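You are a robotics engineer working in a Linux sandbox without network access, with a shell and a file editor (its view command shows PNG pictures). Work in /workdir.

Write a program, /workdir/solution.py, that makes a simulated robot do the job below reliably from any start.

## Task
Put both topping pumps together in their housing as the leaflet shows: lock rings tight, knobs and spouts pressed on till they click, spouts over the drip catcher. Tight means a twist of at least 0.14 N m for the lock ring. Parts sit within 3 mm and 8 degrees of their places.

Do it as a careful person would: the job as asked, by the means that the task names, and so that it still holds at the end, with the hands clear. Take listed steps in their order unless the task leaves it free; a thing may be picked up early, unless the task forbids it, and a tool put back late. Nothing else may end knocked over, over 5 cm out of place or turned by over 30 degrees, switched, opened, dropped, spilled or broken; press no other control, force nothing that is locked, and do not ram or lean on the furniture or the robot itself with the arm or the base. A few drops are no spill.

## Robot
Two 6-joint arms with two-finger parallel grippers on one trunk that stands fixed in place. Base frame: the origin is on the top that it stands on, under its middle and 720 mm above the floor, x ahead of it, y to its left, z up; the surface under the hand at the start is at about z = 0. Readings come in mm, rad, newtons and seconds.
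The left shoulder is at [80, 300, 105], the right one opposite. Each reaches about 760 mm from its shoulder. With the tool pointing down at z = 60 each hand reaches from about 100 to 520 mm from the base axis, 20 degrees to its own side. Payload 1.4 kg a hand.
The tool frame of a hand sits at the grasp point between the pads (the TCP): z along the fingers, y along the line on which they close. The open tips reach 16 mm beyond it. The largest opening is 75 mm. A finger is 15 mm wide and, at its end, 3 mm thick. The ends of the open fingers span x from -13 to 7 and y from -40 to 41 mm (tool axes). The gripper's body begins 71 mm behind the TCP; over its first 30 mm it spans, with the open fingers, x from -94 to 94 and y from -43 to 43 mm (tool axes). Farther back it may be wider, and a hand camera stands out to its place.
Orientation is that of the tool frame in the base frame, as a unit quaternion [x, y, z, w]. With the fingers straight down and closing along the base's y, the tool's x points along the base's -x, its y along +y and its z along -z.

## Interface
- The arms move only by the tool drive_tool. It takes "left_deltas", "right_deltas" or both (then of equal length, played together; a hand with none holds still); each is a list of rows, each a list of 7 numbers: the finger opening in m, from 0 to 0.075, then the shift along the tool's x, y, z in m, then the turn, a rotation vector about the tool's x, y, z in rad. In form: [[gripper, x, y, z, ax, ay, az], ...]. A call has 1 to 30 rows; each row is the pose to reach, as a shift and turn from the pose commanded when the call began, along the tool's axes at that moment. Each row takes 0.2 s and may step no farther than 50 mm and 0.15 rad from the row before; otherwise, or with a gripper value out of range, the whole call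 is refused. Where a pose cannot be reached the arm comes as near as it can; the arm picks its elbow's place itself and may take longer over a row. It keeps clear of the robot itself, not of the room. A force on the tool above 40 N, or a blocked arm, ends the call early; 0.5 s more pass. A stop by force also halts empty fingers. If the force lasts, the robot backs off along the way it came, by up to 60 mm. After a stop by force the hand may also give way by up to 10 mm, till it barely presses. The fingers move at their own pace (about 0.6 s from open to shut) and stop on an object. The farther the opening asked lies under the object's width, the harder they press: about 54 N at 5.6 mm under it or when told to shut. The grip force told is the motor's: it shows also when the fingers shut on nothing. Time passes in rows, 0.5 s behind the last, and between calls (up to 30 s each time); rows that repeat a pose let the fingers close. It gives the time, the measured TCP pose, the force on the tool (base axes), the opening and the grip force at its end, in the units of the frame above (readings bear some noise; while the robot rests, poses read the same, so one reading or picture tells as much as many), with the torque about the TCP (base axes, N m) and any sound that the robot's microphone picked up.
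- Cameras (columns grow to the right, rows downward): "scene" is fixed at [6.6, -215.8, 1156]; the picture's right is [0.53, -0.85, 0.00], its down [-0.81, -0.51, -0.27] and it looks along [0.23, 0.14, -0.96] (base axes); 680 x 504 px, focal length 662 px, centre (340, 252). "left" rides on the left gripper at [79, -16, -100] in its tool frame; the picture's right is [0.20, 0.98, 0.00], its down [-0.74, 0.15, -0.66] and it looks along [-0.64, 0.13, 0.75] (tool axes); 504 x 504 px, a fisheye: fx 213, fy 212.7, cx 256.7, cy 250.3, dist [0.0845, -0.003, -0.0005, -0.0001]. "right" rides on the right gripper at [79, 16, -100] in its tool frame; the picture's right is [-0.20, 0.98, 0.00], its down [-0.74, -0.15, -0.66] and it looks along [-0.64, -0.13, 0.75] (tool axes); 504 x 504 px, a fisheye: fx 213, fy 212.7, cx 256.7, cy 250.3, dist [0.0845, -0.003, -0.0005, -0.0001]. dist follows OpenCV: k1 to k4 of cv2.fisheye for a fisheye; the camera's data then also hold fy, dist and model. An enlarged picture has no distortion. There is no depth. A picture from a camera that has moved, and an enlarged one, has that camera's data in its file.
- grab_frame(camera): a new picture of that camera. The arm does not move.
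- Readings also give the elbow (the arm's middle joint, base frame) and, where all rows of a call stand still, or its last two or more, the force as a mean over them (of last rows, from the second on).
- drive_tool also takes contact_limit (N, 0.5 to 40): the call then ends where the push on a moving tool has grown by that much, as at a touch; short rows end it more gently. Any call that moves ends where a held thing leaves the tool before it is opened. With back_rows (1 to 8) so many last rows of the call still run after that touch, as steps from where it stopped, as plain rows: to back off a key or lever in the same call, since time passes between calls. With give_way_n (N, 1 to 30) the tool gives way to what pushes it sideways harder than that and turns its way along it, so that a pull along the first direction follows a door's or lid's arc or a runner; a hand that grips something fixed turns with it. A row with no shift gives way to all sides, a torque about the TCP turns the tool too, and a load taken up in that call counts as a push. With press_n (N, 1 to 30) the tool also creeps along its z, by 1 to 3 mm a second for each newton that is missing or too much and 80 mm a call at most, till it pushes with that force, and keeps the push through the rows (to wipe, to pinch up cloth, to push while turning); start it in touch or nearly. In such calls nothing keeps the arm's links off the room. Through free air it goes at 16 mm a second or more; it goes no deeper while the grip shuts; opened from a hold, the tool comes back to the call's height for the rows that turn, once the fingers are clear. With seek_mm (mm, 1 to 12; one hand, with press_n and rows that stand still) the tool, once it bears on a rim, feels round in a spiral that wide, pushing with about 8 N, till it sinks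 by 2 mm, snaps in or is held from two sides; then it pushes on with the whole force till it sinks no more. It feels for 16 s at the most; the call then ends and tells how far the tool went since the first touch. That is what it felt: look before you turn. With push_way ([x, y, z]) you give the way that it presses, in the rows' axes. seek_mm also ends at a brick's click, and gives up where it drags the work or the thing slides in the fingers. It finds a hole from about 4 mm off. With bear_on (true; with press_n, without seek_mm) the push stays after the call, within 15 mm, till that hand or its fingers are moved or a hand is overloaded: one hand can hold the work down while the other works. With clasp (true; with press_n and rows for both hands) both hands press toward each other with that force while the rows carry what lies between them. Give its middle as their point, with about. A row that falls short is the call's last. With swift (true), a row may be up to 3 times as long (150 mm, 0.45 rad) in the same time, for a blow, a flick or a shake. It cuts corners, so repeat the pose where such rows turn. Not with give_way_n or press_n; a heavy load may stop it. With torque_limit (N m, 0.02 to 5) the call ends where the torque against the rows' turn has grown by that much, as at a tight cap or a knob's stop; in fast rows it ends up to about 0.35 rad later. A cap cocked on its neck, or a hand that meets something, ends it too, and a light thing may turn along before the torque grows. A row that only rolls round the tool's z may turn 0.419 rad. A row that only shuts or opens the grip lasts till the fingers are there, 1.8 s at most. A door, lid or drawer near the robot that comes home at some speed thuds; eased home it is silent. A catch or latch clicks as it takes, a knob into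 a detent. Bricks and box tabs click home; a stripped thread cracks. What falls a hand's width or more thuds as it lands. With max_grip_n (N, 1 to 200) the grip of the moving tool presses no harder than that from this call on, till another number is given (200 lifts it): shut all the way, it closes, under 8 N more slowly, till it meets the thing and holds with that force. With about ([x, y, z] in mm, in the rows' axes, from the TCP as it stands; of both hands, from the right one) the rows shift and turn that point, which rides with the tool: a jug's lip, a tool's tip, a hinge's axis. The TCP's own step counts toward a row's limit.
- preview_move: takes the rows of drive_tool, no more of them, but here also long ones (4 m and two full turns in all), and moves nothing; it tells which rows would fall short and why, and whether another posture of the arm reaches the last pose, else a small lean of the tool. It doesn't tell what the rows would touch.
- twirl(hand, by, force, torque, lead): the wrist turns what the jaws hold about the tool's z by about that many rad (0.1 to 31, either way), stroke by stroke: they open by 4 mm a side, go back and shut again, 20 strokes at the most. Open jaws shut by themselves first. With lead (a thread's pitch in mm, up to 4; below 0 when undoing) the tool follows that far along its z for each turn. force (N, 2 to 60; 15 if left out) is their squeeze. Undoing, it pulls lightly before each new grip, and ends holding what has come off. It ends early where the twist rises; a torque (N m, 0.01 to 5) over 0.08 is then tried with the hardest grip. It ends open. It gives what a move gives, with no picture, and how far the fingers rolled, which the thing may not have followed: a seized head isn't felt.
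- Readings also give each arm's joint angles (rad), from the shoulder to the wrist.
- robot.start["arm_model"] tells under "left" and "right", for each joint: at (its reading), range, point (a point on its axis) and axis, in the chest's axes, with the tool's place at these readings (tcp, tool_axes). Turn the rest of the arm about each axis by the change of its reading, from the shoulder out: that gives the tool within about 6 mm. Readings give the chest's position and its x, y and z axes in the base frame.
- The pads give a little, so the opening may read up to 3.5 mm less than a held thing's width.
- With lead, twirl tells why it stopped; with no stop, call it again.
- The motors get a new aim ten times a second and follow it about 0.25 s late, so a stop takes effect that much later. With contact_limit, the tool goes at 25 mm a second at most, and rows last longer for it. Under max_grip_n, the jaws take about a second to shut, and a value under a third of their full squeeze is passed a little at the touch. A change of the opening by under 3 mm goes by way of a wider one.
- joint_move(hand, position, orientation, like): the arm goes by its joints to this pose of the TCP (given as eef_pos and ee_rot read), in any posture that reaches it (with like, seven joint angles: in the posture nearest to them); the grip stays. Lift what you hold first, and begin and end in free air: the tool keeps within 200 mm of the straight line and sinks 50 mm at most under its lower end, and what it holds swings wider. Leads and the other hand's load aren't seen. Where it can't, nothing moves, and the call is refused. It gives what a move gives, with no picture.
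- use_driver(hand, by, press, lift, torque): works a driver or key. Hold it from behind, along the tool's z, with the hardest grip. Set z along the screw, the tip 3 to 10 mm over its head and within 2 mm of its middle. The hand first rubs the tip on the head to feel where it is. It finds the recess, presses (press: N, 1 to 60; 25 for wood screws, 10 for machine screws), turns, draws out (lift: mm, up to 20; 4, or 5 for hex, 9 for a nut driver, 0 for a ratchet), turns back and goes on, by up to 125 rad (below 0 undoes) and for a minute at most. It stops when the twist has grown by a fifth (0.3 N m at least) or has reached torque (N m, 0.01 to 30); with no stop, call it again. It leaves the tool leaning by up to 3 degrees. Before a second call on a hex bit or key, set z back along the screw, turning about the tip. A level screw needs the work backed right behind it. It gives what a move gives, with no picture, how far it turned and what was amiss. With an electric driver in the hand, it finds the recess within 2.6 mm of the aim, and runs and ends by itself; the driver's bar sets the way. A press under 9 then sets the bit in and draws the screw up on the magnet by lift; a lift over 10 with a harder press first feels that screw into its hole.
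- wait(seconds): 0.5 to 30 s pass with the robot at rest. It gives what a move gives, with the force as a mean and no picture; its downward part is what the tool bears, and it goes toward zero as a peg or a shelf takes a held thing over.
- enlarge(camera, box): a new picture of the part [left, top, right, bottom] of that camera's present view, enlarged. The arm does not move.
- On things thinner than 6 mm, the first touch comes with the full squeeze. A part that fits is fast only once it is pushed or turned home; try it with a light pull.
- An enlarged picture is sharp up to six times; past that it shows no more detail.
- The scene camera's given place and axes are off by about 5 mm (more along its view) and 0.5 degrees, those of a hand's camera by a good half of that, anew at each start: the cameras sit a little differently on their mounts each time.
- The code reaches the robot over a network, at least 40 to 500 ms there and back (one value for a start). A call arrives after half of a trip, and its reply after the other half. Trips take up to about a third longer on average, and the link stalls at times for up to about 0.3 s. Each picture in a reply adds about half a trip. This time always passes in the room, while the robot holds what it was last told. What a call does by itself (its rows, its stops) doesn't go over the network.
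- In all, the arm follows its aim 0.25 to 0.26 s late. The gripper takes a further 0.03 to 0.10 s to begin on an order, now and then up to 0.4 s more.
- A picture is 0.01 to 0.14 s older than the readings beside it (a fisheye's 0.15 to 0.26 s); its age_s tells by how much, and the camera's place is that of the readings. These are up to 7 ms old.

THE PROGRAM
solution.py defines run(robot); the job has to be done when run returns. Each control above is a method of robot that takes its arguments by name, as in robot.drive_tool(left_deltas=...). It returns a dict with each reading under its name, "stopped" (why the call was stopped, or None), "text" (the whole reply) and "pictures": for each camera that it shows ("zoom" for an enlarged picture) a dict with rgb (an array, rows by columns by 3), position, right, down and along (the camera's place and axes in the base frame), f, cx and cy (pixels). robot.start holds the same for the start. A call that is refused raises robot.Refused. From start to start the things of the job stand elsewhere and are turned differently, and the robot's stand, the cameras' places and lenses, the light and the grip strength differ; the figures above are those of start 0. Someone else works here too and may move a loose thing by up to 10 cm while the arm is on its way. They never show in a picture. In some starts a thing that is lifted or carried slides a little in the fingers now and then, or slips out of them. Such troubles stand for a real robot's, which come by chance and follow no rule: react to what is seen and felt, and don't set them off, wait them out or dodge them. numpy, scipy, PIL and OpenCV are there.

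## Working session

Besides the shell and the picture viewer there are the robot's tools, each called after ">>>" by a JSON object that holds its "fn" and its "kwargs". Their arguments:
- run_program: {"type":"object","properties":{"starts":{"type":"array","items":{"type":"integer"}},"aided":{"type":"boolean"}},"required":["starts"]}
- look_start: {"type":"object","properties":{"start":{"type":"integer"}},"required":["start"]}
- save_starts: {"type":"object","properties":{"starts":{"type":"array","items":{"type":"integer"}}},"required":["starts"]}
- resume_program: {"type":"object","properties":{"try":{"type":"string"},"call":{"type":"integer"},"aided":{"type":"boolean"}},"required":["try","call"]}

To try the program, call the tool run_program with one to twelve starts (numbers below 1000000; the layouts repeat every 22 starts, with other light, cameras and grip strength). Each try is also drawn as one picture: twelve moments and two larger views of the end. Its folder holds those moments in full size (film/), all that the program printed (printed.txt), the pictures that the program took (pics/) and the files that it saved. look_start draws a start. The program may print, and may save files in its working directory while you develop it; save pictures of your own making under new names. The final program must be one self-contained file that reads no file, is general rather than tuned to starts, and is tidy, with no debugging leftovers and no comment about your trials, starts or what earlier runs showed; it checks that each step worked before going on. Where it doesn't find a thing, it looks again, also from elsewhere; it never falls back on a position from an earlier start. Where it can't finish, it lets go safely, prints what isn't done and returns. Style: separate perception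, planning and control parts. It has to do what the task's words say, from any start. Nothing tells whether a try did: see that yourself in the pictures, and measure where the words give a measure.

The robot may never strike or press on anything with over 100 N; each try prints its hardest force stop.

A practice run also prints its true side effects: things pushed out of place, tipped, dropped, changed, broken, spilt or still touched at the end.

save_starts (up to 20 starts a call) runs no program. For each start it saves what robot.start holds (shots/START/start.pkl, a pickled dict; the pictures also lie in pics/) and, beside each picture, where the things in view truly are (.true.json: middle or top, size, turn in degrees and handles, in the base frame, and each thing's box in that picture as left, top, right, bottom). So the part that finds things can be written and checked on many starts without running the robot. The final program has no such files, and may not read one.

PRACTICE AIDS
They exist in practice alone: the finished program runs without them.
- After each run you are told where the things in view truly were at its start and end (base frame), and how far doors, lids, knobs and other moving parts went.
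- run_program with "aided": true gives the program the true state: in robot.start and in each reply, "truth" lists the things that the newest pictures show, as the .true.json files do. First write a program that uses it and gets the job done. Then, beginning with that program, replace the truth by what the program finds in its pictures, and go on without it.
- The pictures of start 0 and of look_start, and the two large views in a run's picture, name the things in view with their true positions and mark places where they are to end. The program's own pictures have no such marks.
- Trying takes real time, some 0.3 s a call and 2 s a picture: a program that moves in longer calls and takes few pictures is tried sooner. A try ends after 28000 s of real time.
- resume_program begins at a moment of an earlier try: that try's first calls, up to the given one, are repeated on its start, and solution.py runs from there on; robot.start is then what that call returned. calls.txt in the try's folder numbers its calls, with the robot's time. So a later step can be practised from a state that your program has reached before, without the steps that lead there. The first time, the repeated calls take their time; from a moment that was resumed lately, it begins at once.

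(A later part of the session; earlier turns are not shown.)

```bash
cd /workdir; tail -3 train5.log; wc -l src/*.py; cat cfg.json
```

```text
10814s it 19114 heat 2.011 err 1.094 scale 0.137 aux 1.419 gn 246.2 w 347
11114s it 19847 heat 2.036 err 1.102 scale 0.138 aux 1.444 gn 248.3 w 348
11415s it 20519 heat 2.043 err 1.099 scale 0.138 aux 1.443 gn 236.4 w 349
   315 src/0_models.py
   693 src/1_perception.py
   625 src/2_planning.py
   129 src/3_control.py
   713 src/4_task.py
  2475 total
{"patience":5,"skip":1,"turns":[0],"steps":["jar","body","spout","catcher"]}
```

```bash
cd /workdir; cat src/2_planning.py
```

```text
# ======================================================================================================
# PLANNING
# ======================================================================================================

# The arm as balls (x, y, z, radius). Those far from the fingertips are swollen, as their place is less sure.
FINGER = np.array([(x, y, z, r) for z, y, r, xs in [
    (14, 1.5, 2.5, (-4.5, 4.5)), (6, 2, 3, (-12, -4, 4.5)), (-3, 2.7, 4, (-19, -8, 4)), (-13, 4, 6, (-27, -12, 3)),
    (-25, 6, 8.5, (-36, -17, 1)), (-38, 9, 12, (-49, -25, -1)), (-54, 12, 16, (-60, -32, -4)), (-58, 12, 16, (-85,))]
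    for x in xs])
PALM = np.array([(x, y, -78, 19) for x in (-82, -56, -31, -6) for y in (-31, 0, 31)] + [(-82, 0, -98, 23)]
                + [(-44, 0, z, 36) for z in (-110, -140, -170)])
CAMERA = np.array([(86, 17, -108, 26), (55, 13, -113, 18), (28, 10, -116, 18), (2, 7, -119, 18)])
LIMBS = {3: np.array([(-45, 0, 74, 39), (-80, 0, 74, 41), (-45, 0, 30, 42), (0, 0, 0, 46)]),
         2: np.array([(-60, 0, z, 42) for z in (200, 160, 120, 80)] + [(-55, 0, 25, 58), (0, 0, 0, 60)]),
         1: np.array([(0, 0, z, 44) for z in (205, 160, 115)] + [(0, 0, 65, 52)])}
LIMB_BALLS = sum(len(balls) for balls in LIMBS.values())
# The stand and the arms' feet, with the berth that the robot insists on.
STAND = np.array([post(53, 0, 35), post(48, 35, 105), post(28, 105, 250, x=-12), post(44, 250, 700, x=-35)]
                 + [block(14, 106, y - 113, y + 113, 0, 60, 40) for y in (-300, 300)])
SHOULDERS = np.array([post(57, 55, 160, 65, y) for y in (-300, 300)])
FOOT_PLATES = np.array([block(25, 95, y - 100, y + 100, -100, 100) for y in (-300, 300)])
POINTING_DOWN = turn(Y, PI)
STAND_OFF = 55.0   # the hand comes and leaves along its fingers for this far
BRUSH = 1.5        # the fingertips may brush what is under them
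RING_WIDTH = 47.0
ARC_STEP = PI / 24
# Ever wider searches for a path: how many postures, how far flung, the berth, and how fast that grows from the ends.
PATH_SEARCHES = ((60, 0.25, 25, 0.25), (150, 0.5, 20, 0.15), (300, 0.9, 14, 0.06))


def opening_for(width):
    return np.minimum(width + 11, FULL_OPENING)


def moved_balls(pose, balls):
    centres = carry(pose, balls[..., :3])
    return np.concatenate([centres, np.broadcast_to(balls[..., 3:], centres.shape[:-1] + (1,))], -1)


def finger_balls(opening):
    finger = FINGER + np.multiply.outer(opening, [[0, 0.5, 0, 0]])
    return np.concatenate([finger, finger * [1, -1, 1, 1]], -2)


def least_gap(balls, others):
    apart = np.sqrt(abs((balls[..., None, :3] ** 2).sum(-1) + (others[..., None, :, :3] ** 2).sum(-1)
                        - 2 * balls[..., :3] @ np.swapaxes(others[..., :3], -1, -2)))
    return (apart - balls[..., 3:] - others[..., None, :, 3]).min((-1, -2))


def swept_balls(hand, tool, openings, ways):
    """The hand at some openings, and at some distances on its way to a tool pose."""
    balls = np.vstack([*finger_balls(np.array(openings)), PALM, CAMERA * [1, MIRROR[hand], 1, 1]])
    return moved_balls(tool @ shift(z=-np.array(ways)), balls).reshape(-1, 4)


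@cache
def outline_balls(kind):
    """Small balls on a thing's outline, to keep it clear while it is carried."""
    rims = SHAPES[kind].hull.reshape(-1, 2, 16, 3)
    rims = np.concatenate(np.linspace(rims, np.roll(rims, 1, 2), 30), 2)
    points, kept = np.vstack([rims[:, 1], *np.linspace(rims[:, 0], rims[:, 1], 9)]).reshape(-1, 3), []
    while len(points):
        kept.append(points[0])
        points = points[norm(points - points[0], axis=1) > 7 + SHAPES[kind].radius / 20]
    return np.c_[kept, np.full(len(kept), 2.0)]


def likeness(poses, others, distance):
    """About how many of the other poses each pose resembles."""
    return sum(np.exp(-((to_step(inv(other) @ poses) / np.repeat([distance, 0.4], 3)) ** 2).sum(1))
               for other in others if len(poses))


def shortest_way(lengths, clear, checks):
    """The nodes on a short way from node 0 to node 1, or None. An edge is checked only when a best way uses it."""
    parents, queue = {}, [(0.0, 0.0, 0, 0)]
    while queue and checks and 1 not in parents:
        _, so_far, node, parent = heapq.heappop(queue)
        if node in parents:
            continue
        checks -= 1
        if node == 0 or clear(parent, node):
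            parents[node] = parent
            for after in set(range(len(lengths))) - set(parents):
                way = so_far + lengths[node, after]
                heapq.heappush(queue, (way + 1.5 * lengths[after, 1] - 9 * (after == 1), way, after, node))
    if 1 not in parents:
        return None
    order = [1]
    while order[0]:
        order.insert(0, parents[order[0]])
    return order


class Space:
    """The room that one arm has: among the things, the robot's stand and the other arm."""
    FAR = 40.0

    def __init__(self, world, hand, other_postures=(), without=(), daring=0.0):
        self.hand, self.model, self.daring = hand, world.cameras[hand], daring
        self.bodies = [(np.eye(4), shrunk(STAND[i:j], daring)) for i, j in ((0, 4), (4, 5), (5, 6))]
        self.bodies += [(np.eye(4), solid[None]) for solid in SHOULDERS]
        self.bodies += [(inv(thing.pose), thing.shape.solids) for thing in world.things
                        if not thing.hand and thing not in without]
        for joints in other_postures:
            load = next((thing for thing in world.things if thing.hand == OTHER[hand]), None)
            balls = Space(world, OTHER[hand]).balls(joints, FULL_OPENING, load)
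            self.bodies.append((np.eye(4), np.array([post(r + 5, z - r - 5, z + r + 5, x, y) for x, y, z, r in balls
                                                     if not 2.5 < r < 16])))

    def balls(self, joints, opening, load=None):
        links = self.model.links(joints)
        groups = [finger_balls(opening), CAMERA * [1, MIRROR[self.hand], 1, 1], PALM]
        if load is not None:
            groups.insert(0, moved_balls(load.in_hand, outline_balls(load.kind)))
        return np.concatenate([moved_balls(links[-1], balls) for balls in groups]
                              + [moved_balls(links[i], balls) for i, balls in LIMBS.items()], -2)

    def gaps(self, balls):
        """For each ball the gap to the nearest obstacle but the table, up to FAR."""
        flat = balls.reshape(-1, 4)
        gap = np.full(len(flat), self.FAR)
        for to_body, solids in self.bodies:
            low, high = (solids[:, :3] - solids[:, 3:6]).min(0), (solids[:, :3] + solids[:, 3:6]).max(0)
            points = to_body[:3, :3] @ flat[:, :3].T + to_body[:3, 3:]
            near = np.flatnonzero(np.maximum(low[:, None] - points, points - high[:, None]).max(0) < flat[:, 3] + gap)
            gap[near] = np.minimum(gap[near], solid_distance(points.T[near], solids) - flat[near, 3])
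        return gap.reshape(balls.shape[:-1])

    def clearances(self, joints, opening, load=None):
        """For each row of joint angles the least gap at the fingertips and the load, and that of all the rest."""
        balls = self.balls(joints, opening, load)
        small = balls[:, :-2, 3] < 5
        balls[:, :-2, Z] += BRUSH * small
        gap = np.minimum(self.gaps(balls[:, :-2]), balls[:, :-2, Z] - balls[:, :-2, 3])
        from_itself = least_gap(balls[:, :-LIMB_BALLS], balls[:, -8:]) + 5
        return np.where(small, gap, self.FAR).min(1), np.minimum(np.where(small, self.FAR, gap).min(1), from_itself)

    def clearance(self, joints, opening, load=None):
        return np.minimum(*self.clearances(joints, opening, load))

    def roomiest_opening(self, tool, width):
        """The opening with which the fingers, on their way to a tool pose, keep farthest from everything."""
        openings = opening_for(width + np.arange(0, 17, 4))
        tools = tool @ shift(z=-np.arange(0, STAND_OFF, 12))
        balls = moved_balls(tools[:, None], finger_balls(openings))
        gaps = np.minimum(self.gaps(balls), balls[..., Z] - balls[..., 3] + 2)
        return float(openings[np.argmin(np.exp(-gaps / 2).sum((0, 2)) - 1e-6 * openings)])

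    def rate(self, stages, openings):
        """The cost of each candidate, inf where it fails. Each stage holds one tool pose for each candidate."""
        strain, solutions = np.zeros(len(openings)), []
        for tools in stages:
            alive = np.flatnonzero(np.isfinite(strain))
            joints = np.zeros((len(strain), 6))
            joints[alive] = found = self.model.solve(tools[alive])
            room = np.nan_to_num(np.minimum(found[:, 2] - 0.45, 1.3 - abs(found[:, 4]))) / 2
            room = np.minimum(room, joint_room(self.hand, found))
            solutions.append(joints)
            room[abs(joints - solutions[0])[alive].max(1) > 1.2] = 0
            strain[alive] = np.maximum(strain[alive], np.where(room > 0.04, 3 * np.exp(-room.clip(0) / 0.08), np.inf))
        gaps = np.full((2, len(strain)), self.FAR)
        for joints in solutions:
            alive = np.flatnonzero(np.isfinite(strain) & (gaps.min(0) > -self.daring))
            if len(alive):
                gaps[:, alive] = np.minimum(gaps[:, alive], self.clearances(joints[alive], openings[alive]))
        crowding = [2, 4] @ np.exp(-gaps.clip(-10) / [[1.5], [3.5]])
        return np.where(gaps.min(0) > -self.daring, strain + crowding, np.inf)

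    def access(self, poses, grasps, rise, stand_off, shunned):
        """For each grasp the cost of reaching a part at the best of some poses that look alike, and that pose."""
        tools = (poses @ grasps["pose"][:, None]).reshape(-1, 4, 4)
        tips = carry(tools, finger_balls(grasps["width"].repeat(len(poses)))[:, [0, 1, len(FINGER), len(FINGER) + 1], :3])
        hopeful = (tools[:, Z, Z] < 0.2) & (tips[..., Z].min(1) > 2.5 - BRUSH)
        hopeful[hopeful] = joint_room(self.hand, solve_joints(self.hand, tools[hopeful])) > -0.08
        cost = np.full(len(tools), np.inf)
        tools, openings = tools[hopeful], opening_for(grasps["width"]).repeat(len(poses))[hopeful]
        stages = [tools, shift(z=rise) @ tools, tools @ shift(z=-stand_off), tools @ shift(z=-stand_off / 2),
                  shift(z=rise / 2) @ tools]
        low_camera = (1 - tools[:, Z, :3] @ (CAMERA[0, :3] * [1, 0, 1]) / 75).clip(0)
        cost[hopeful] = self.rate(stages, openings) + 0.8 * (PI - lean(tools)) ** 2 + 1.5 * low_camera
        cost[hopeful] += 10 * likeness(tools, shunned, 15) + 2 * abs(tools[:, Z, Y]).clip(0, 0.35)
        cost = cost.reshape(len(grasps), len(poses))
        return cost.min(1), cost.argmin(1)

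    def path(self, start, goal, opening, load, random):
        """Joint angles to pass from start to goal, or None. What an end seems to reach into counts as that much smaller."""
        balls = self.balls(np.array([start, goal]), opening, load)[:, :-2].reshape(-1, 4)
        depths = [(balls[:, 3] - solid_distance(carry(to_body, balls[:, :3]), solids)).max() for to_body, solids in self.bodies]
        self.bodies = [(to_body, shrunk(solids, max(0, depth + 1))) for (to_body, solids), depth in zip(self.bodies, depths)]
        if (path := self.open_path(start, goal, opening, load, random, PATH_SEARCHES[:2])) is None:
            leaving, entering = [self.escape(end, opening, load, random) for end in (start, goal)]
            if (path := self.open_path(leaving[-1], entering[-1], opening, load, random, PATH_SEARCHES)) is not None:
                return self.eased(np.vstack([*leaving, *path[1:-1], *entering[::-1]]), opening, load, random)
        return path

    def eased(self, path, opening, load, random):
        """The path drawn taut, and away from what is nearest to it."""
        for i in np.tile(np.arange(1, len(path) - 1), 8):
            steps = random.normal(size=(12, 6)) * np.outer(np.linspace(0, 1, 12), np.repeat([4, 0.02], 3))
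            tries = self.model.solve(nudged(self.model.links(path[i])[-1], steps))
            tries = tries[joint_room(self.hand, tries) > min(0.05, joint_room(self.hand, path[i])) - 0.005]
            tries = np.vstack([tries, path[i - 1:i + 2].mean(0)])
            legs = np.array([tries, (tries + path[i - 1]) / 2, (tries + path[i + 1]) / 2])
            gaps = self.clearance(legs.reshape(-1, 6), opening, load).reshape(3, -1)
            path[i] = tries[np.argmin(np.exp(-gaps / 4).sum(0) + 2 * norm(legs - tries, axis=2).clip(0, 0.2).sum(0))]
        return path

    def escape(self, joints, opening, load, random):
        """Postures that lead out of a tight spot in small steps, each toward more room."""
        chains, least = np.array([[joints]]), self.clearance(joints[None], opening, load)[0] - 1.5
        while len(chains[0]) < 16 and self.clearance(chains[0, -1:], opening, load)[0] < 25:
            parents = chains[random.integers(len(chains), size=250)]
            steps = unit(random.normal(size=(len(parents), 6))) * np.repeat([18, 0.08], 3)
            ends = self.model.solve(nudged(self.model.links(parents[:, -1])[-1], steps))
            good = joint_room(self.hand, ends) > min(0.05, joint_room(self.hand, joints))
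            good[good] = self.clearance(ends[good], opening, load) > least
            if not good.any():
                break
            balls = self.balls(ends[good], opening, load)[:, :-2]
            crowding = np.exp(-np.minimum(self.gaps(balls), balls[..., Z] - balls[..., 3]) / 10).sum(1)
            gone = norm(balls - self.balls(joints, opening, load)[:-2], axis=2).mean(1)
            chains = np.concatenate([parents, ends[:, None]], 1)[good][np.argsort(np.log(crowding) - gone / 150)[:12]]
        return chains[0]

    def open_path(self, start, goal, opening, load, random, searches):
        """A path of a few straight legs, by a wide berth if there is one; or None."""
        ends = np.array([start, goal])
        end_gaps, tools = self.clearance(ends, opening, load), self.model.links(ends)[-1]
        retreats = [shift(z=up) @ tools @ shift(z=-back)
                    for up, back in ((0, 40), (40, 0), (30, 30), (0, 90), (90, 0), (70, 70))]

        def clear(i, j):
            reach = self.balls(np.linspace(nodes[i], nodes[j], 5), opening, load)
            length = norm(np.diff(reach, axis=0), axis=-1).sum(0).max()
            t = np.linspace(0, 1, int(length / 14) + 3)
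            needed = np.full(len(t), berth)
            for node, way in ((i, t), (j, 1 - t)):
                if node < 2:
                    needed = np.minimum(needed, min(end_gaps[node] - 1.5, 0.8 * end_gaps[node]) + flare * length * way)
            return (self.clearance(nodes[i] + np.outer(t, nodes[j] - nodes[i]), opening, load) > needed).all()

        for count, spread, berth, flare in searches:
            t = random.uniform(-0.3, 1.3, (count, 1)).clip(0, 1)
            vias = start + t * (goal - start) + random.normal(0, spread, (count, 6)) * random.random((count, 1))
            vias[:, 1] -= random.uniform(0, 2 * spread, count)
            sidesteps = [shift(*way) @ tools for way in random.uniform([-110, -110, 0], [110, 110, 60], (count // 12, 3))]
< truncated lines 249-393 >
...VE_COST, HAND_OVER_COST = 4.0, 3.0

    def __init__(self, world, part, places, daring, without=None):
        self.world, self.part, self.goals = world, part, len(places)
        self.spaces = [Space(world, hand, without=[part, without], daring=daring) for hand in HANDS]
        self.grasps = grasps_for(part.kind)
        if part.hand:
            self.grasps = np.append(self.grasps, np.array([(inv(part.in_hand), part.width, 0)], GRASP))
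        self.places, self.costs, self.turns = [], [], []
        for place in [Place(part.pose, way_out(part)[Z]), *places, *part.stopovers, *self.holders()]:
            self.add(place)
        if part.hand:
            self.costs[0][:], self.turns[0][:] = np.inf, 0
            self.costs[0][HANDS.index(part.hand), -1] = 0

    def holders(self):
        """The free holders on the boards, in which the part stands upright for a new grip."""
        holder = HANDLING[self.part.kind].holder
        for kind, side in (("left board", -1), ("right board", 1)) if holder else ():
            for board in self.world.all(kind):
                space = Space(self.world, "left", without=[self.part, board])
                for offset in round_about((side * holder[X], holder[Y], holder[Z]), 8):
                    if space.gaps(moved_balls(board.pose @ offset, outline_balls(self.part.kind))).min() > 6:
                        yield Place(offset, holder[3] + 11, board, 0.5 + (offset[X, X] < 0.9))

    def add(self, place, useful=None):
        costs, turns = np.full((2, len(self.grasps)), np.inf), np.zeros((2, len(self.grasps)), int)
        stand_off = STAND_OFF / (2 if 0 < len(self.places) <= self.goals else 1)
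        poses, shunned = place.pose @ alike(self.part.kind), self.part.failed_takes * (not self.places)
        for i, space in enumerate(self.spaces):
            some = slice(None) if useful is None else useful[i]
            costs[i, some], turns[i, some] = space.access(poses, self.grasps[some], place.rise, stand_off, shunned)
        if place.base:
            costs += 6 * likeness(self.grasps["pose"], self.part.failed_grasps, 8)
        self.places.append(place)
        self.costs.append(costs + place.cost + self.grasps["cost"] / 2)
        self.turns.append(turns)

    def add_set_downs(self, count, random, all_grasps, as_held=False):
        """Adds free spots on the table or a board; unless all_grasps, only for the grasps of the two ends."""
        useful = None if all_grasps else np.isfinite(self.costs[:1 + self.goals]).any(0)
        shape, space = self.part.shape, self.spaces[0]
        centre = np.median([thing.middle[Y] for thing in self.world.things if thing.shape.flat])
        for _ in range(150 * count):
            up = shape.rests[random.integers(len(shape.rests)) * (random.random() < 0.7)]
            laid_down = up[Z] < min(self.part.pose[Z, Z] - 0.6, shape.rests[0, Z])
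            if as_held:
                up = self.part.pose[Z, :3]
            elif up[Z] > 0.9 if HANDLING[self.part.kind].topples else laid_down:
                continue
            spot = random.uniform([110, -150], [500, 150]) + [0, random.choice([0, 0, centre, self.part.middle[Y]])]
            pose = shift(*spot) @ turn(Z, random.uniform(-PI, PI)) @ levelling(up) @ shift(*-shape.middle)
            hull = carry(pose, shape.hull)
            foot = hull[hull[:, Z] < hull[:, Z].min() + 12]
            floor = self.world.floor(np.vstack([foot + (x, y, 0) for x in (-10, 10) for y in (-10, 10)]))
            pose = shift(z=floor[0] - hull[:, Z].min()) @ pose
            outline = moved_balls(pose, outline_balls(self.part.kind))
            outline[:, Z] = outline[:, Z].clip(floor[0] + 16)
            if np.ptp(floor) == 0 and floor[0] < 20 and abs(spot[Y] - centre) < 430 and space.gaps(outline).min() > 13:
                self.add(Place(pose, cost=1.5 * (shape.symmetry == 0 and abs(up[Z]) < 0.5) + 3 * laid_down), useful)
                count -= 1
            if not count:
                break

    def add_hand_overs(self, giver, random):
        """Adds places where one hand, with a grasp of the start, passes the part to the other, with one of a goal."""
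        ends, pairs = [self.costs[0][giver], np.min(self.costs[1:1 + self.goals], axis=0)[1 - giver]], []
        for chance in np.linspace(0.3, 1.5, 40) if np.isfinite(ends).any(1).all() else ():
            picks = np.argmin(ends - chance * random.gumbel(size=np.shape(ends)), axis=1)
            grasps = self.grasps[picks]
            grasps["pose"][1] = random.choice(alike(self.part.kind)) @ grasps["pose"][1]
            swept = [[swept_balls(HANDS[hand], grasp["pose"], grasp["width"] + np.array([0, 12, 24]), ways)
                      for ways in ([0], [0, 20, 40])] for hand, grasp in zip((giver, 1 - giver), grasps)]
            gap = min(least_gap(swept[0][0], swept[1][1]), least_gap(swept[0][1], swept[1][0]))
            if gap > 5:
                crowding = 8 * np.exp(-gap / 6)
                pairs.append((ends[0][picks[0]] + ends[1][picks[1]] + crowding, crowding, picks, grasps))
        for _, crowding, picks, grasps in sorted(pairs, key=lambda pair: pair[0])[:3]:
            pose, cost = self.meeting([self.spaces[giver], self.spaces[1 - giver]], grasps, random)
            self.places.append(Place(pose, 0.0, next_grasp=grasps[1]))
            self.costs.append(np.full_like(self.costs[0], np.inf))
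            cost += self.HAND_OVER_COST * (1 + bool(self.part.hand) * len(self.part.failed_takes)) ** 2
            self.costs[-1][[giver, 1 - giver], picks] = (cost + crowding + grasps["cost"]) / 2
            self.turns.append(0 * self.turns[0])

    def meeting(self, spaces, grasps, random, count=2000):
        """A pose of the part in the air at which two hands can have these grasps, and its cost."""
        poses = rigid(Rotation.random(count, random).as_matrix(), random.uniform([200, -130, 130], [450, 130, 380], (count, 3)))
        for space, grasp in zip(spaces, grasps):
            poses = poses[space.at_ease(solve_joints(space.hand, poses @ grasp["pose"]))]
        if not len(poses := poses[:30]):
            return np.eye(4), np.inf
        cost, arms = np.zeros(len(poses)), []
        for space, grasp in zip(spaces, grasps):
            tools = poses @ grasp["pose"]
            cost += 3 * space.rate([tools, tools @ shift(z=-STAND_OFF)], np.full(len(poses), FULL_OPENING))
            cost += 0.5 * (1 + (tools @ space.model.mount)[:, Z, Z])   # the cameras take their bearings from the table
            arms.append(space.balls(space.model.solve(tools), FULL_OPENING))
        room = np.min([least_gap(arms[0], arms[1][:, -LIMB_BALLS:]), least_gap(arms[1], arms[0][:, -LIMB_BALLS:]),
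                       spaces[0].gaps(moved_balls(poses, outline_balls(self.part.kind))).min(1)], axis=0)
        cost[room < 30] = np.inf
        return poses[cost.argmin()], cost.min()

    def hindrance(self):
        """The loose thing that is most in the hand's way where the part lies or where it is to go, or None."""
        def ends(route):
            return min(route.costs[0].min(), 60) + min(np.min(route.costs[1:1 + route.goals]), 60)
        places = self.places[:1 + self.goals]
        costs = {thing: ends(Route(self.world, self.part, places[1:], self.spaces[0].daring, thing))
                 for thing in self.world.things if not (thing.fitted or thing.shape.flat or thing is self.part)
                 and min(norm(thing.middle - place.mouth) for place in places) < 150 + thing.shape.radius}
        costs[None] = ends(self) - self.MOVE_COST
        return min(costs, key=costs.get)

    def best(self):
        """For each goal the cost of the cheapest way there, and the places on that way."""
        costs = np.array(self.costs).reshape(len(self.costs), -1)
        edges = np.array([(row + costs).min(1) for row in costs]) + self.MOVE_COST
        edges[1:1 + self.goals] = np.inf
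        total, ways = edges[0], [[i] for i in range(len(edges))]
        for _ in range(3):
            through = total[:, None] + edges
            ways = [ways[via] + [i] if through[via, i] < total[i] else ways[i] for i, via in enumerate(through.argmin(0))]
            total = np.minimum(total, through.min(0))
        return total[1:1 + self.goals], ways[1:1 + self.goals]

    def first_move(self, way):
        index, later = way[0], [self.places[i] for i in way[1:-1]]
        self.part.stopovers = tuple(place for place in later if place.next_grasp is None)
        hand, grasp = np.unravel_index(np.argmin(self.costs[0] + self.costs[index]), self.costs[0].shape)
        start, end = alike(self.part.kind)[[self.turns[0][hand, grasp], self.turns[index][hand, grasp]]]
        return Move(self.part, HANDS[hand], self.grasps[grasp], start, self.places[index], end)


def plan_move(world, parts, places, random):
    """The first move of the cheapest way to bring one of the parts to one of the places, or None.

    The berth round the hand is cut down only as far as there is no other way."""
    for daring in (0, 2, 4, 7):
        routes = [Route(world, part, places, daring) for part in parts]
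        for route in routes * (daring > 2):
            if not route.part.hand and (hindrance := route.hindrance()):
                spots = [place.mouth for place in route.places[:1 + route.goals]]
                if move := plan_set_down(world, hindrance, random, daring, away_from=spots):
                    return move
        hopeful = [route for route in routes if np.isfinite(route.costs[0]).any()]
        for effort, good_enough in enumerate((12, 15, 17, 20, 24, 28, 34, 60)):
            for route in hopeful * (effort > 0):
                route.add_set_downs(10, random, all_grasps=effort > 3)
                for giver in range(len(HANDS)):
                    route.add_hand_overs(giver, random)
            totals, ways = zip(*[route.best() for route in routes])
            totals = np.array(totals)
            left_over = totals[::-1, ::-1].clip(0, 16) if totals.shape == (2, 2) else 0
            part, place = np.unravel_index(np.argmin(1.1 * totals + left_over), totals.shape)
            if totals[part, place] < good_enough:
                return routes[part].first_move(ways[part][place])
    return None


def plan_touch_up(world, part, place, daring):
    """A move that sets a part right where it sits, or None."""
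    route = Route(world, part, [place], daring)
    return route.first_move([1]) if np.isfinite(route.costs[0] + route.costs[1]).any() else None


def way_out(part):
    """How far a part is slid and then lifted to come free. By an arm's foot plate it could catch, and there is little room."""
    hull = carry(part.pose, part.shape.hull)
    hull = hull[hull[:, Z] < max(25, hull[:, Z].min() + 1)]
    gap = solid_distance(hull, FOOT_PLATES).min()
    slides = 14 * round_about((0, 0, 0), 8)[:, :3, X] * (gap < 20)
    slide = max(slides, key=lambda slide: solid_distance(hull + slide, FOOT_PLATES).min())
    return slide + UP * (14 if gap < 40 and hull[:, Z].min() < 4 and HANDLING[part.kind].weight < 0.7 else part.lift)


def plan_set_down(world, part, random, daring, as_held=False, away_from=()):
    """A move that puts a part down anywhere safe, or None."""
    route = Route(world, part, [], daring)
    route.add_set_downs(40, random, False, as_held)
    costs = [(route.costs[0] + costs).min() + sum(max(0, 260 - norm(place.mouth - spot)) / 8 for spot in away_from)
             for place, costs in zip(route.places, route.costs)][1:]
    return route.first_move([1 + np.argmin(costs)]) if np.isfinite(costs).any() else None


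def plan_stroke(world, ring, daring):
    """A long, clear, clockwise turn of a ring: the hand, its poses about the ring, and at which one it can enter."""
    found, count = [], round(2 * PI / ARC_STEP)
    for hand in HANDS:
        space = Space(world, hand, without=[ring], daring=daring)
        for tilt in np.radians([0, 8, 16, 24, 32, -8, -16, -24]):
            grasps = turn(Z, -np.arange(count) * ARC_STEP) @ shift(z=9) @ turn(Y, tilt) @ POINTING_DOWN @ shift(z=-5)
            tools, openings = ring.pose @ grasps, np.full(count, opening_for(RING_WIDTH))
            clear = np.isfinite(space.rate([tools], openings))
            entry = space.rate([tools, tools @ shift(z=-STAND_OFF), tools @ shift(z=-STAND_OFF / 2)], openings)
            for first in np.flatnonzero(clear & ~np.roll(clear, 1)):
                arc = (first + np.arange(np.argmin(np.roll(clear, -first)))) % count
                worth = (min(len(arc), 22) - 2) * (1 - abs(tilt)) * (1 if np.isfinite(entry[arc].min()) else 0.3)
                found.append((worth, hand, grasps[arc], entry[arc].argmin()))
    return max(found, key=lambda stroke: stroke[0])[1:] if found else None


def plan_looks(world, postures, hands, point, random):
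    """Hands and their postures, the best first, for seeing a point freely and from a new side."""
    before, choices = [unit(view.pose[:3, 3] - point) for view in world.views if view.covers(point)], []
    for hand in hands:
        space = Space(world, hand, [postures[OTHER[hand]]])
        joints, cameras = space.viewpoints(point, (190, 330), random)
        ways = unit(cameras - point)
        cost = (np.max([ways @ way for way in before + [0 * UP]], axis=0) + 2 * (0.55 - ways[:, Z]).clip(0)
                - 5 * space.sight(cameras, point).clip(-0.3, 0.15) + 0.05 * norm(joints - postures[hand], axis=1))
        choices += [(cost[i], hand, joints[i]) for i in np.argsort(cost)[:3]]
    return [choice[1:] for choice in sorted(choices, key=lambda choice: choice[0])]


def plan_watch(world, hand, now, worker_postures, point, random, anew=False):
    """Postures, the best first, in which the idle hand is out of the way and sees a point from the side.

    The last of the worker's postures is the one that it has when it is watched. anew asks for another side than now."""
    space, worker = Space(world, hand, worker_postures), world.cameras[OTHER[hand]]
    joints, cameras = space.viewpoints(point, (200, 520), random)
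    camera_now = space.model.links(now)[-1] @ space.model.mount
    aim = unit(carry(inv(camera_now), point[None]))[0]
    if aim[Y] < -0.2 and aim[Z] > 0.68 and space.clearance(now[None], FULL_OPENING)[0] > 25:
        joints, cameras = np.vstack([joints, now]), np.vstack([cameras, camera_now[:3, 3]])
    ways = unit(cameras - point)
    workers_way = unit((worker.links(worker_postures[-1])[-1] @ worker.mount)[:3, 3] - point)
    free = Space(world, hand, worker_postures[-1:]).sight(cameras, point)
    effort = norm(joints - now, axis=1)
    cost = (norm(cameras - point, axis=1) / 300 + 3 * (ways @ workers_way) ** 2 + 4 * (ways[:, Z] - 0.5) ** 2
            - 6 * free.clip(-0.4, 0.25) + 0.25 * effort + 0.8 * (effort > 0)
            - space.clearance(joints, FULL_OPENING) / 25 + 5 * anew * (ways @ unit(camera_now[:3, 3] - point)).clip(0) ** 8)
    return joints[np.argsort(cost)[:4]]
```

```bash
cd /workdir; sed -n 248,395p src/2_planning.py
```

```text
            sidesteps = [shift(*way) @ tools for way in random.uniform([-110, -110, 0], [110, 110, 60], (count // 12, 3))]
            vias = np.vstack([self.model.solve(np.vstack(retreats + sidesteps)), vias])
            vias = vias.clip(*(JOINT_RANGE[self.hand] + [[0.06], [-0.06]]))
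            vias = vias[self.at_ease(vias) & (abs(solve_joints(self.hand, tool_pose(self.hand, vias)) - vias).max(1) < 1e-3)]
            nodes = np.vstack([ends, vias[self.clearance(vias, opening, load) > berth]])
            order = shortest_way(norm((nodes[:, None] - nodes) * [1.3, 1.3, 1.1, 1, 1, 1], axis=-1) + 0.15, clear, 2 * count)
            if order:
                return nodes[order]
        return None

    def at_ease(self, joints):
        return (joint_room(self.hand, joints) > 0.05) & (joints[:, 2] > 0.5) & (abs(joints[:, 4]) < 1.2)

    def viewpoints(self, point, distances, random, count=8000):
        """Joint angles from which the hand's camera sees a point past the fingers, and the camera's places."""
        ways = (turn(Z, random.uniform(-PI, PI, count)) @ turn(Y, PI - np.arccos(random.uniform(0.2, 1, count)))
                @ turn(Z, random.uniform(-PI, PI, count)))
        cameras = (shift(*point) @ ways @ shift(z=-random.uniform(*distances, count))
                   @ turn(Y, random.uniform(-0.5, 0.5, count)) @ turn(X, -random.uniform(0.3, 0.65, count)))
        cameras = cameras[self.at_ease(solve_joints(self.hand, cameras @ inv(self.model.mount)))][:400]
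        joints = self.model.solve(cameras @ inv(self.model.mount))
        good = self.at_ease(joints)
        good[good] = self.clearance(joints[good], FULL_OPENING) > 28
        return joints[good], cameras[good, :3, 3]

    def sight(self, cameras, point):
        """For each camera's place, how free its line of sight to the point is: the least gap, as an angle."""
        ways = np.arange(30, 400, 12)
        spots = point + unit(cameras - point)[:, None] * ways[:, None]
        return (self.gaps(np.concatenate([spots, 0 * spots[..., :1]], -1)) / ways.clip(0, 130)).min(1)


@dataclass
class Handling:
    """How a kind of part is gripped."""
    grips: list      # each: poses in the part (the fingers close along y and may tilt about it), width, cost
    backs: tuple     # how far the TCP may stay behind such a point
    squeeze: float   # N
    weight: float    # N
    holder: tuple = None   # where it stands on the right board for a new grip, and how deep
    topples: bool = False  # it can't be stood on the table
    slender: bool = False  # it can slide far in the fingers without that being felt


def round_about(point, count):
    return shift(*point) @ turn(Z, np.arange(count) * 2 * PI / count)


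ACROSS = turn(Z, PI / 2)
KNOB = Handling([(shift(z=18), 36, 0), (shift(z=5), 18, 0.5)], (0, 4, 8, 11), 50, 0.2)
HANDLING = {
    "jar": Handling([(shift(0, y, 86) @ ACROSS, 58, abs(y) / 40) for y in (-30, 0, 30)]
                    + [(round_about((28, y, 88), 2) @ ACROSS, 2.2, 1.5 + abs(y) / 40) for y in (-25, 0, 25)]
                    + [(round_about((0, 54, 88), 2), 2.2, 2.5)], (0,), 50, 0.8),
    "body": Handling([(round_about((0, 0, 104), 16), 33.5, 0)]
                     + [(round_about((0, y, 89), 2) @ ACROSS, 62, 1.5) for y in (-45, -14, 20)]
                     + [(round_about((0, 0, z), 8), 33.5, 1) for z in (20, 62)],
                     (1, 6), 50, 2.0, holder=(-48, 91, 8, 22), topples=True),
    "ball": Handling([(shift(z=8), 16, 0)], (9, 10.5, 12, 13.3), 20, 0.15),
    "spring": Handling([(shift(z=z), 23.5, (58 - z) / 30) for z in (58, 45)], (0, 7, 11), 20, 0.1, slender=True),
    "plunger": Handling([(shift(z=z), 10, (70 - z) / 30) for z in (70, 55, 30)] + [(shift(z=6), 25, 1.5)],
                        (0, 9, 11.5, 13.5), 35, 0.4, slender=True),
    "ring": Handling([(shift(z=9), 46, 0)], (4, 7, 10, 13), 35, 0.2),
    "brown knob": KNOB,
    "red knob": KNOB,
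    "spout": Handling([(round_about((0, 0, 22.5), 24), 17, 0), (round_about((0, 0, 34), 12), 12, 0.5)]
                      + [(shift(0, -18, 48.3) @ turn(Y, roll) @ round_about((0, 0, 0), 2) @ ACROSS, 12, 0.3 + 2.5 * roll ** 2)
                         for roll in (0, 0.25, -0.25, 0.5, -0.5, 0.8, -0.8, 1.6, -1.6)]
                      + [(shift(0, -44, 48.3) @ turn(Y, roll) @ round_about((0, 0, 0), 2) @ ACROSS, 12, 7)
                         for roll in (1.6, -1.6)],
                      (2, 9, 11, 12.5), 54, 0.5, holder=(88, -48, 10, 10)),
    "catcher": Handling([(shift(x, y, 12) @ ACROSS, 39, abs(x) / 70) for x in range(-72, 73, 18) for y in (-13, -6, 0, 6, 13)]
                        + [(shift(x, 0, 12), 52, abs(x) / 70) for x in (-78, -40, 0, 40, 78)],
                        (8, 11), 50, 1.0),
}
GRASP = np.dtype([("pose", float, (4, 4)), ("width", float), ("cost", float)])


@cache
def grasps_for(kind):
    """All tool poses, in the part's frame, at which only the pads meet it."""
    handling, found = HANDLING[kind], []
    tilts = np.radians([0, 10, 20, 30, 38, 45, 52, 60, 75, 90, 105, 120, 128, 135, 142, 150, 165, 180])
    tilts = np.zeros(1) if kind == "ball" else np.r_[tilts, -tilts[1:-1]]
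    for frames, width, cost in handling.grips:
        balls = np.vstack([finger_balls(width + 9), PALM, CAMERA * [1, 0, 1, 1.2]])
        balls = np.vstack([balls - (0, 0, way, 0) for way in (0, 12, 25, 40)])
        for back in handling.backs:
            for tool in (frames.reshape(-1, 1, 4, 4) @ turn(Y, tilts) @ POINTING_DOWN @ shift(z=-back)).reshape(-1, 4, 4):
                if (solid_distance(carry(tool, balls[:, :3]), SHAPES[kind].solids) > balls[:, 3]).all():
                    found.append((tool, width, cost + (back / 13) ** 3))
    return np.array(found, GRASP)


@cache
def alike(kind):
    """The turns that leave a part looking the same."""
    shape = SHAPES[kind]
    turns, tilts = round_about((0, 0, 0), shape.symmetry or 24), turn(Y, np.array([0, PI][:1 + (kind == "spring")]))
    if kind == "ball":
        tilts = turn(Y, np.radians([0, -12, 12, -22, 22, -31, 32, -39, -47]))[:, None] @ turn(X, np.radians([0, 10, -10, 19, -19]))
    middle = shift(z=shape.middle[Z])
    return (turns[:, None] @ middle @ tilts.reshape(-1, 4, 4) @ inv(middle)).reshape(-1, 4, 4)


@dataclass(eq=False)
class Place:
    """Where a part is let go: on the table, on the thing that it is fitted to, or in the other hand."""
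    offset: np.ndarray
    rise: float = LIFT   # it comes straight down from this far above
    base: Thing = None
    cost: float = 0.0
    next_grasp: np.void = None   # with which the other hand takes it

    @property
    def pose(self):
        return self.base.pose @ self.offset if self.base else self.offset

    @property
    def mouth(self):
        """Where the part first meets what it goes onto."""
        return self.pose[:3, 3] + (self.base.shape.hull[:, Z].max() - self.offset[Z, 3] if self.base else LIFT) * UP


@dataclass
class Move:
    """One hand takes a part and lets go of it at a place."""
    part: Thing
    hand: str
    grasp: np.void
    start_turn: np.ndarray   # which of the poses that look alike is meant, where it lies
    place: Place
    end_turn: np.ndarray     # and at the place

    @property
    def take(self):
        return self.part.pose @ self.start_turn @ self.grasp["pose"]

    @property
    def give(self):
        return self.place.pose @ self.end_turn @ (inv(self.part.in_hand) if self.part.hand else self.grasp["pose"])


class Route:
    """The ways to bring one part to one of its places, with stopovers for a new grip where need be."""
    MOVE_COST, HAND_OVER_COST = 4.0, 3.0

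    def __init__(self, world, part, places, daring, without=None):
```

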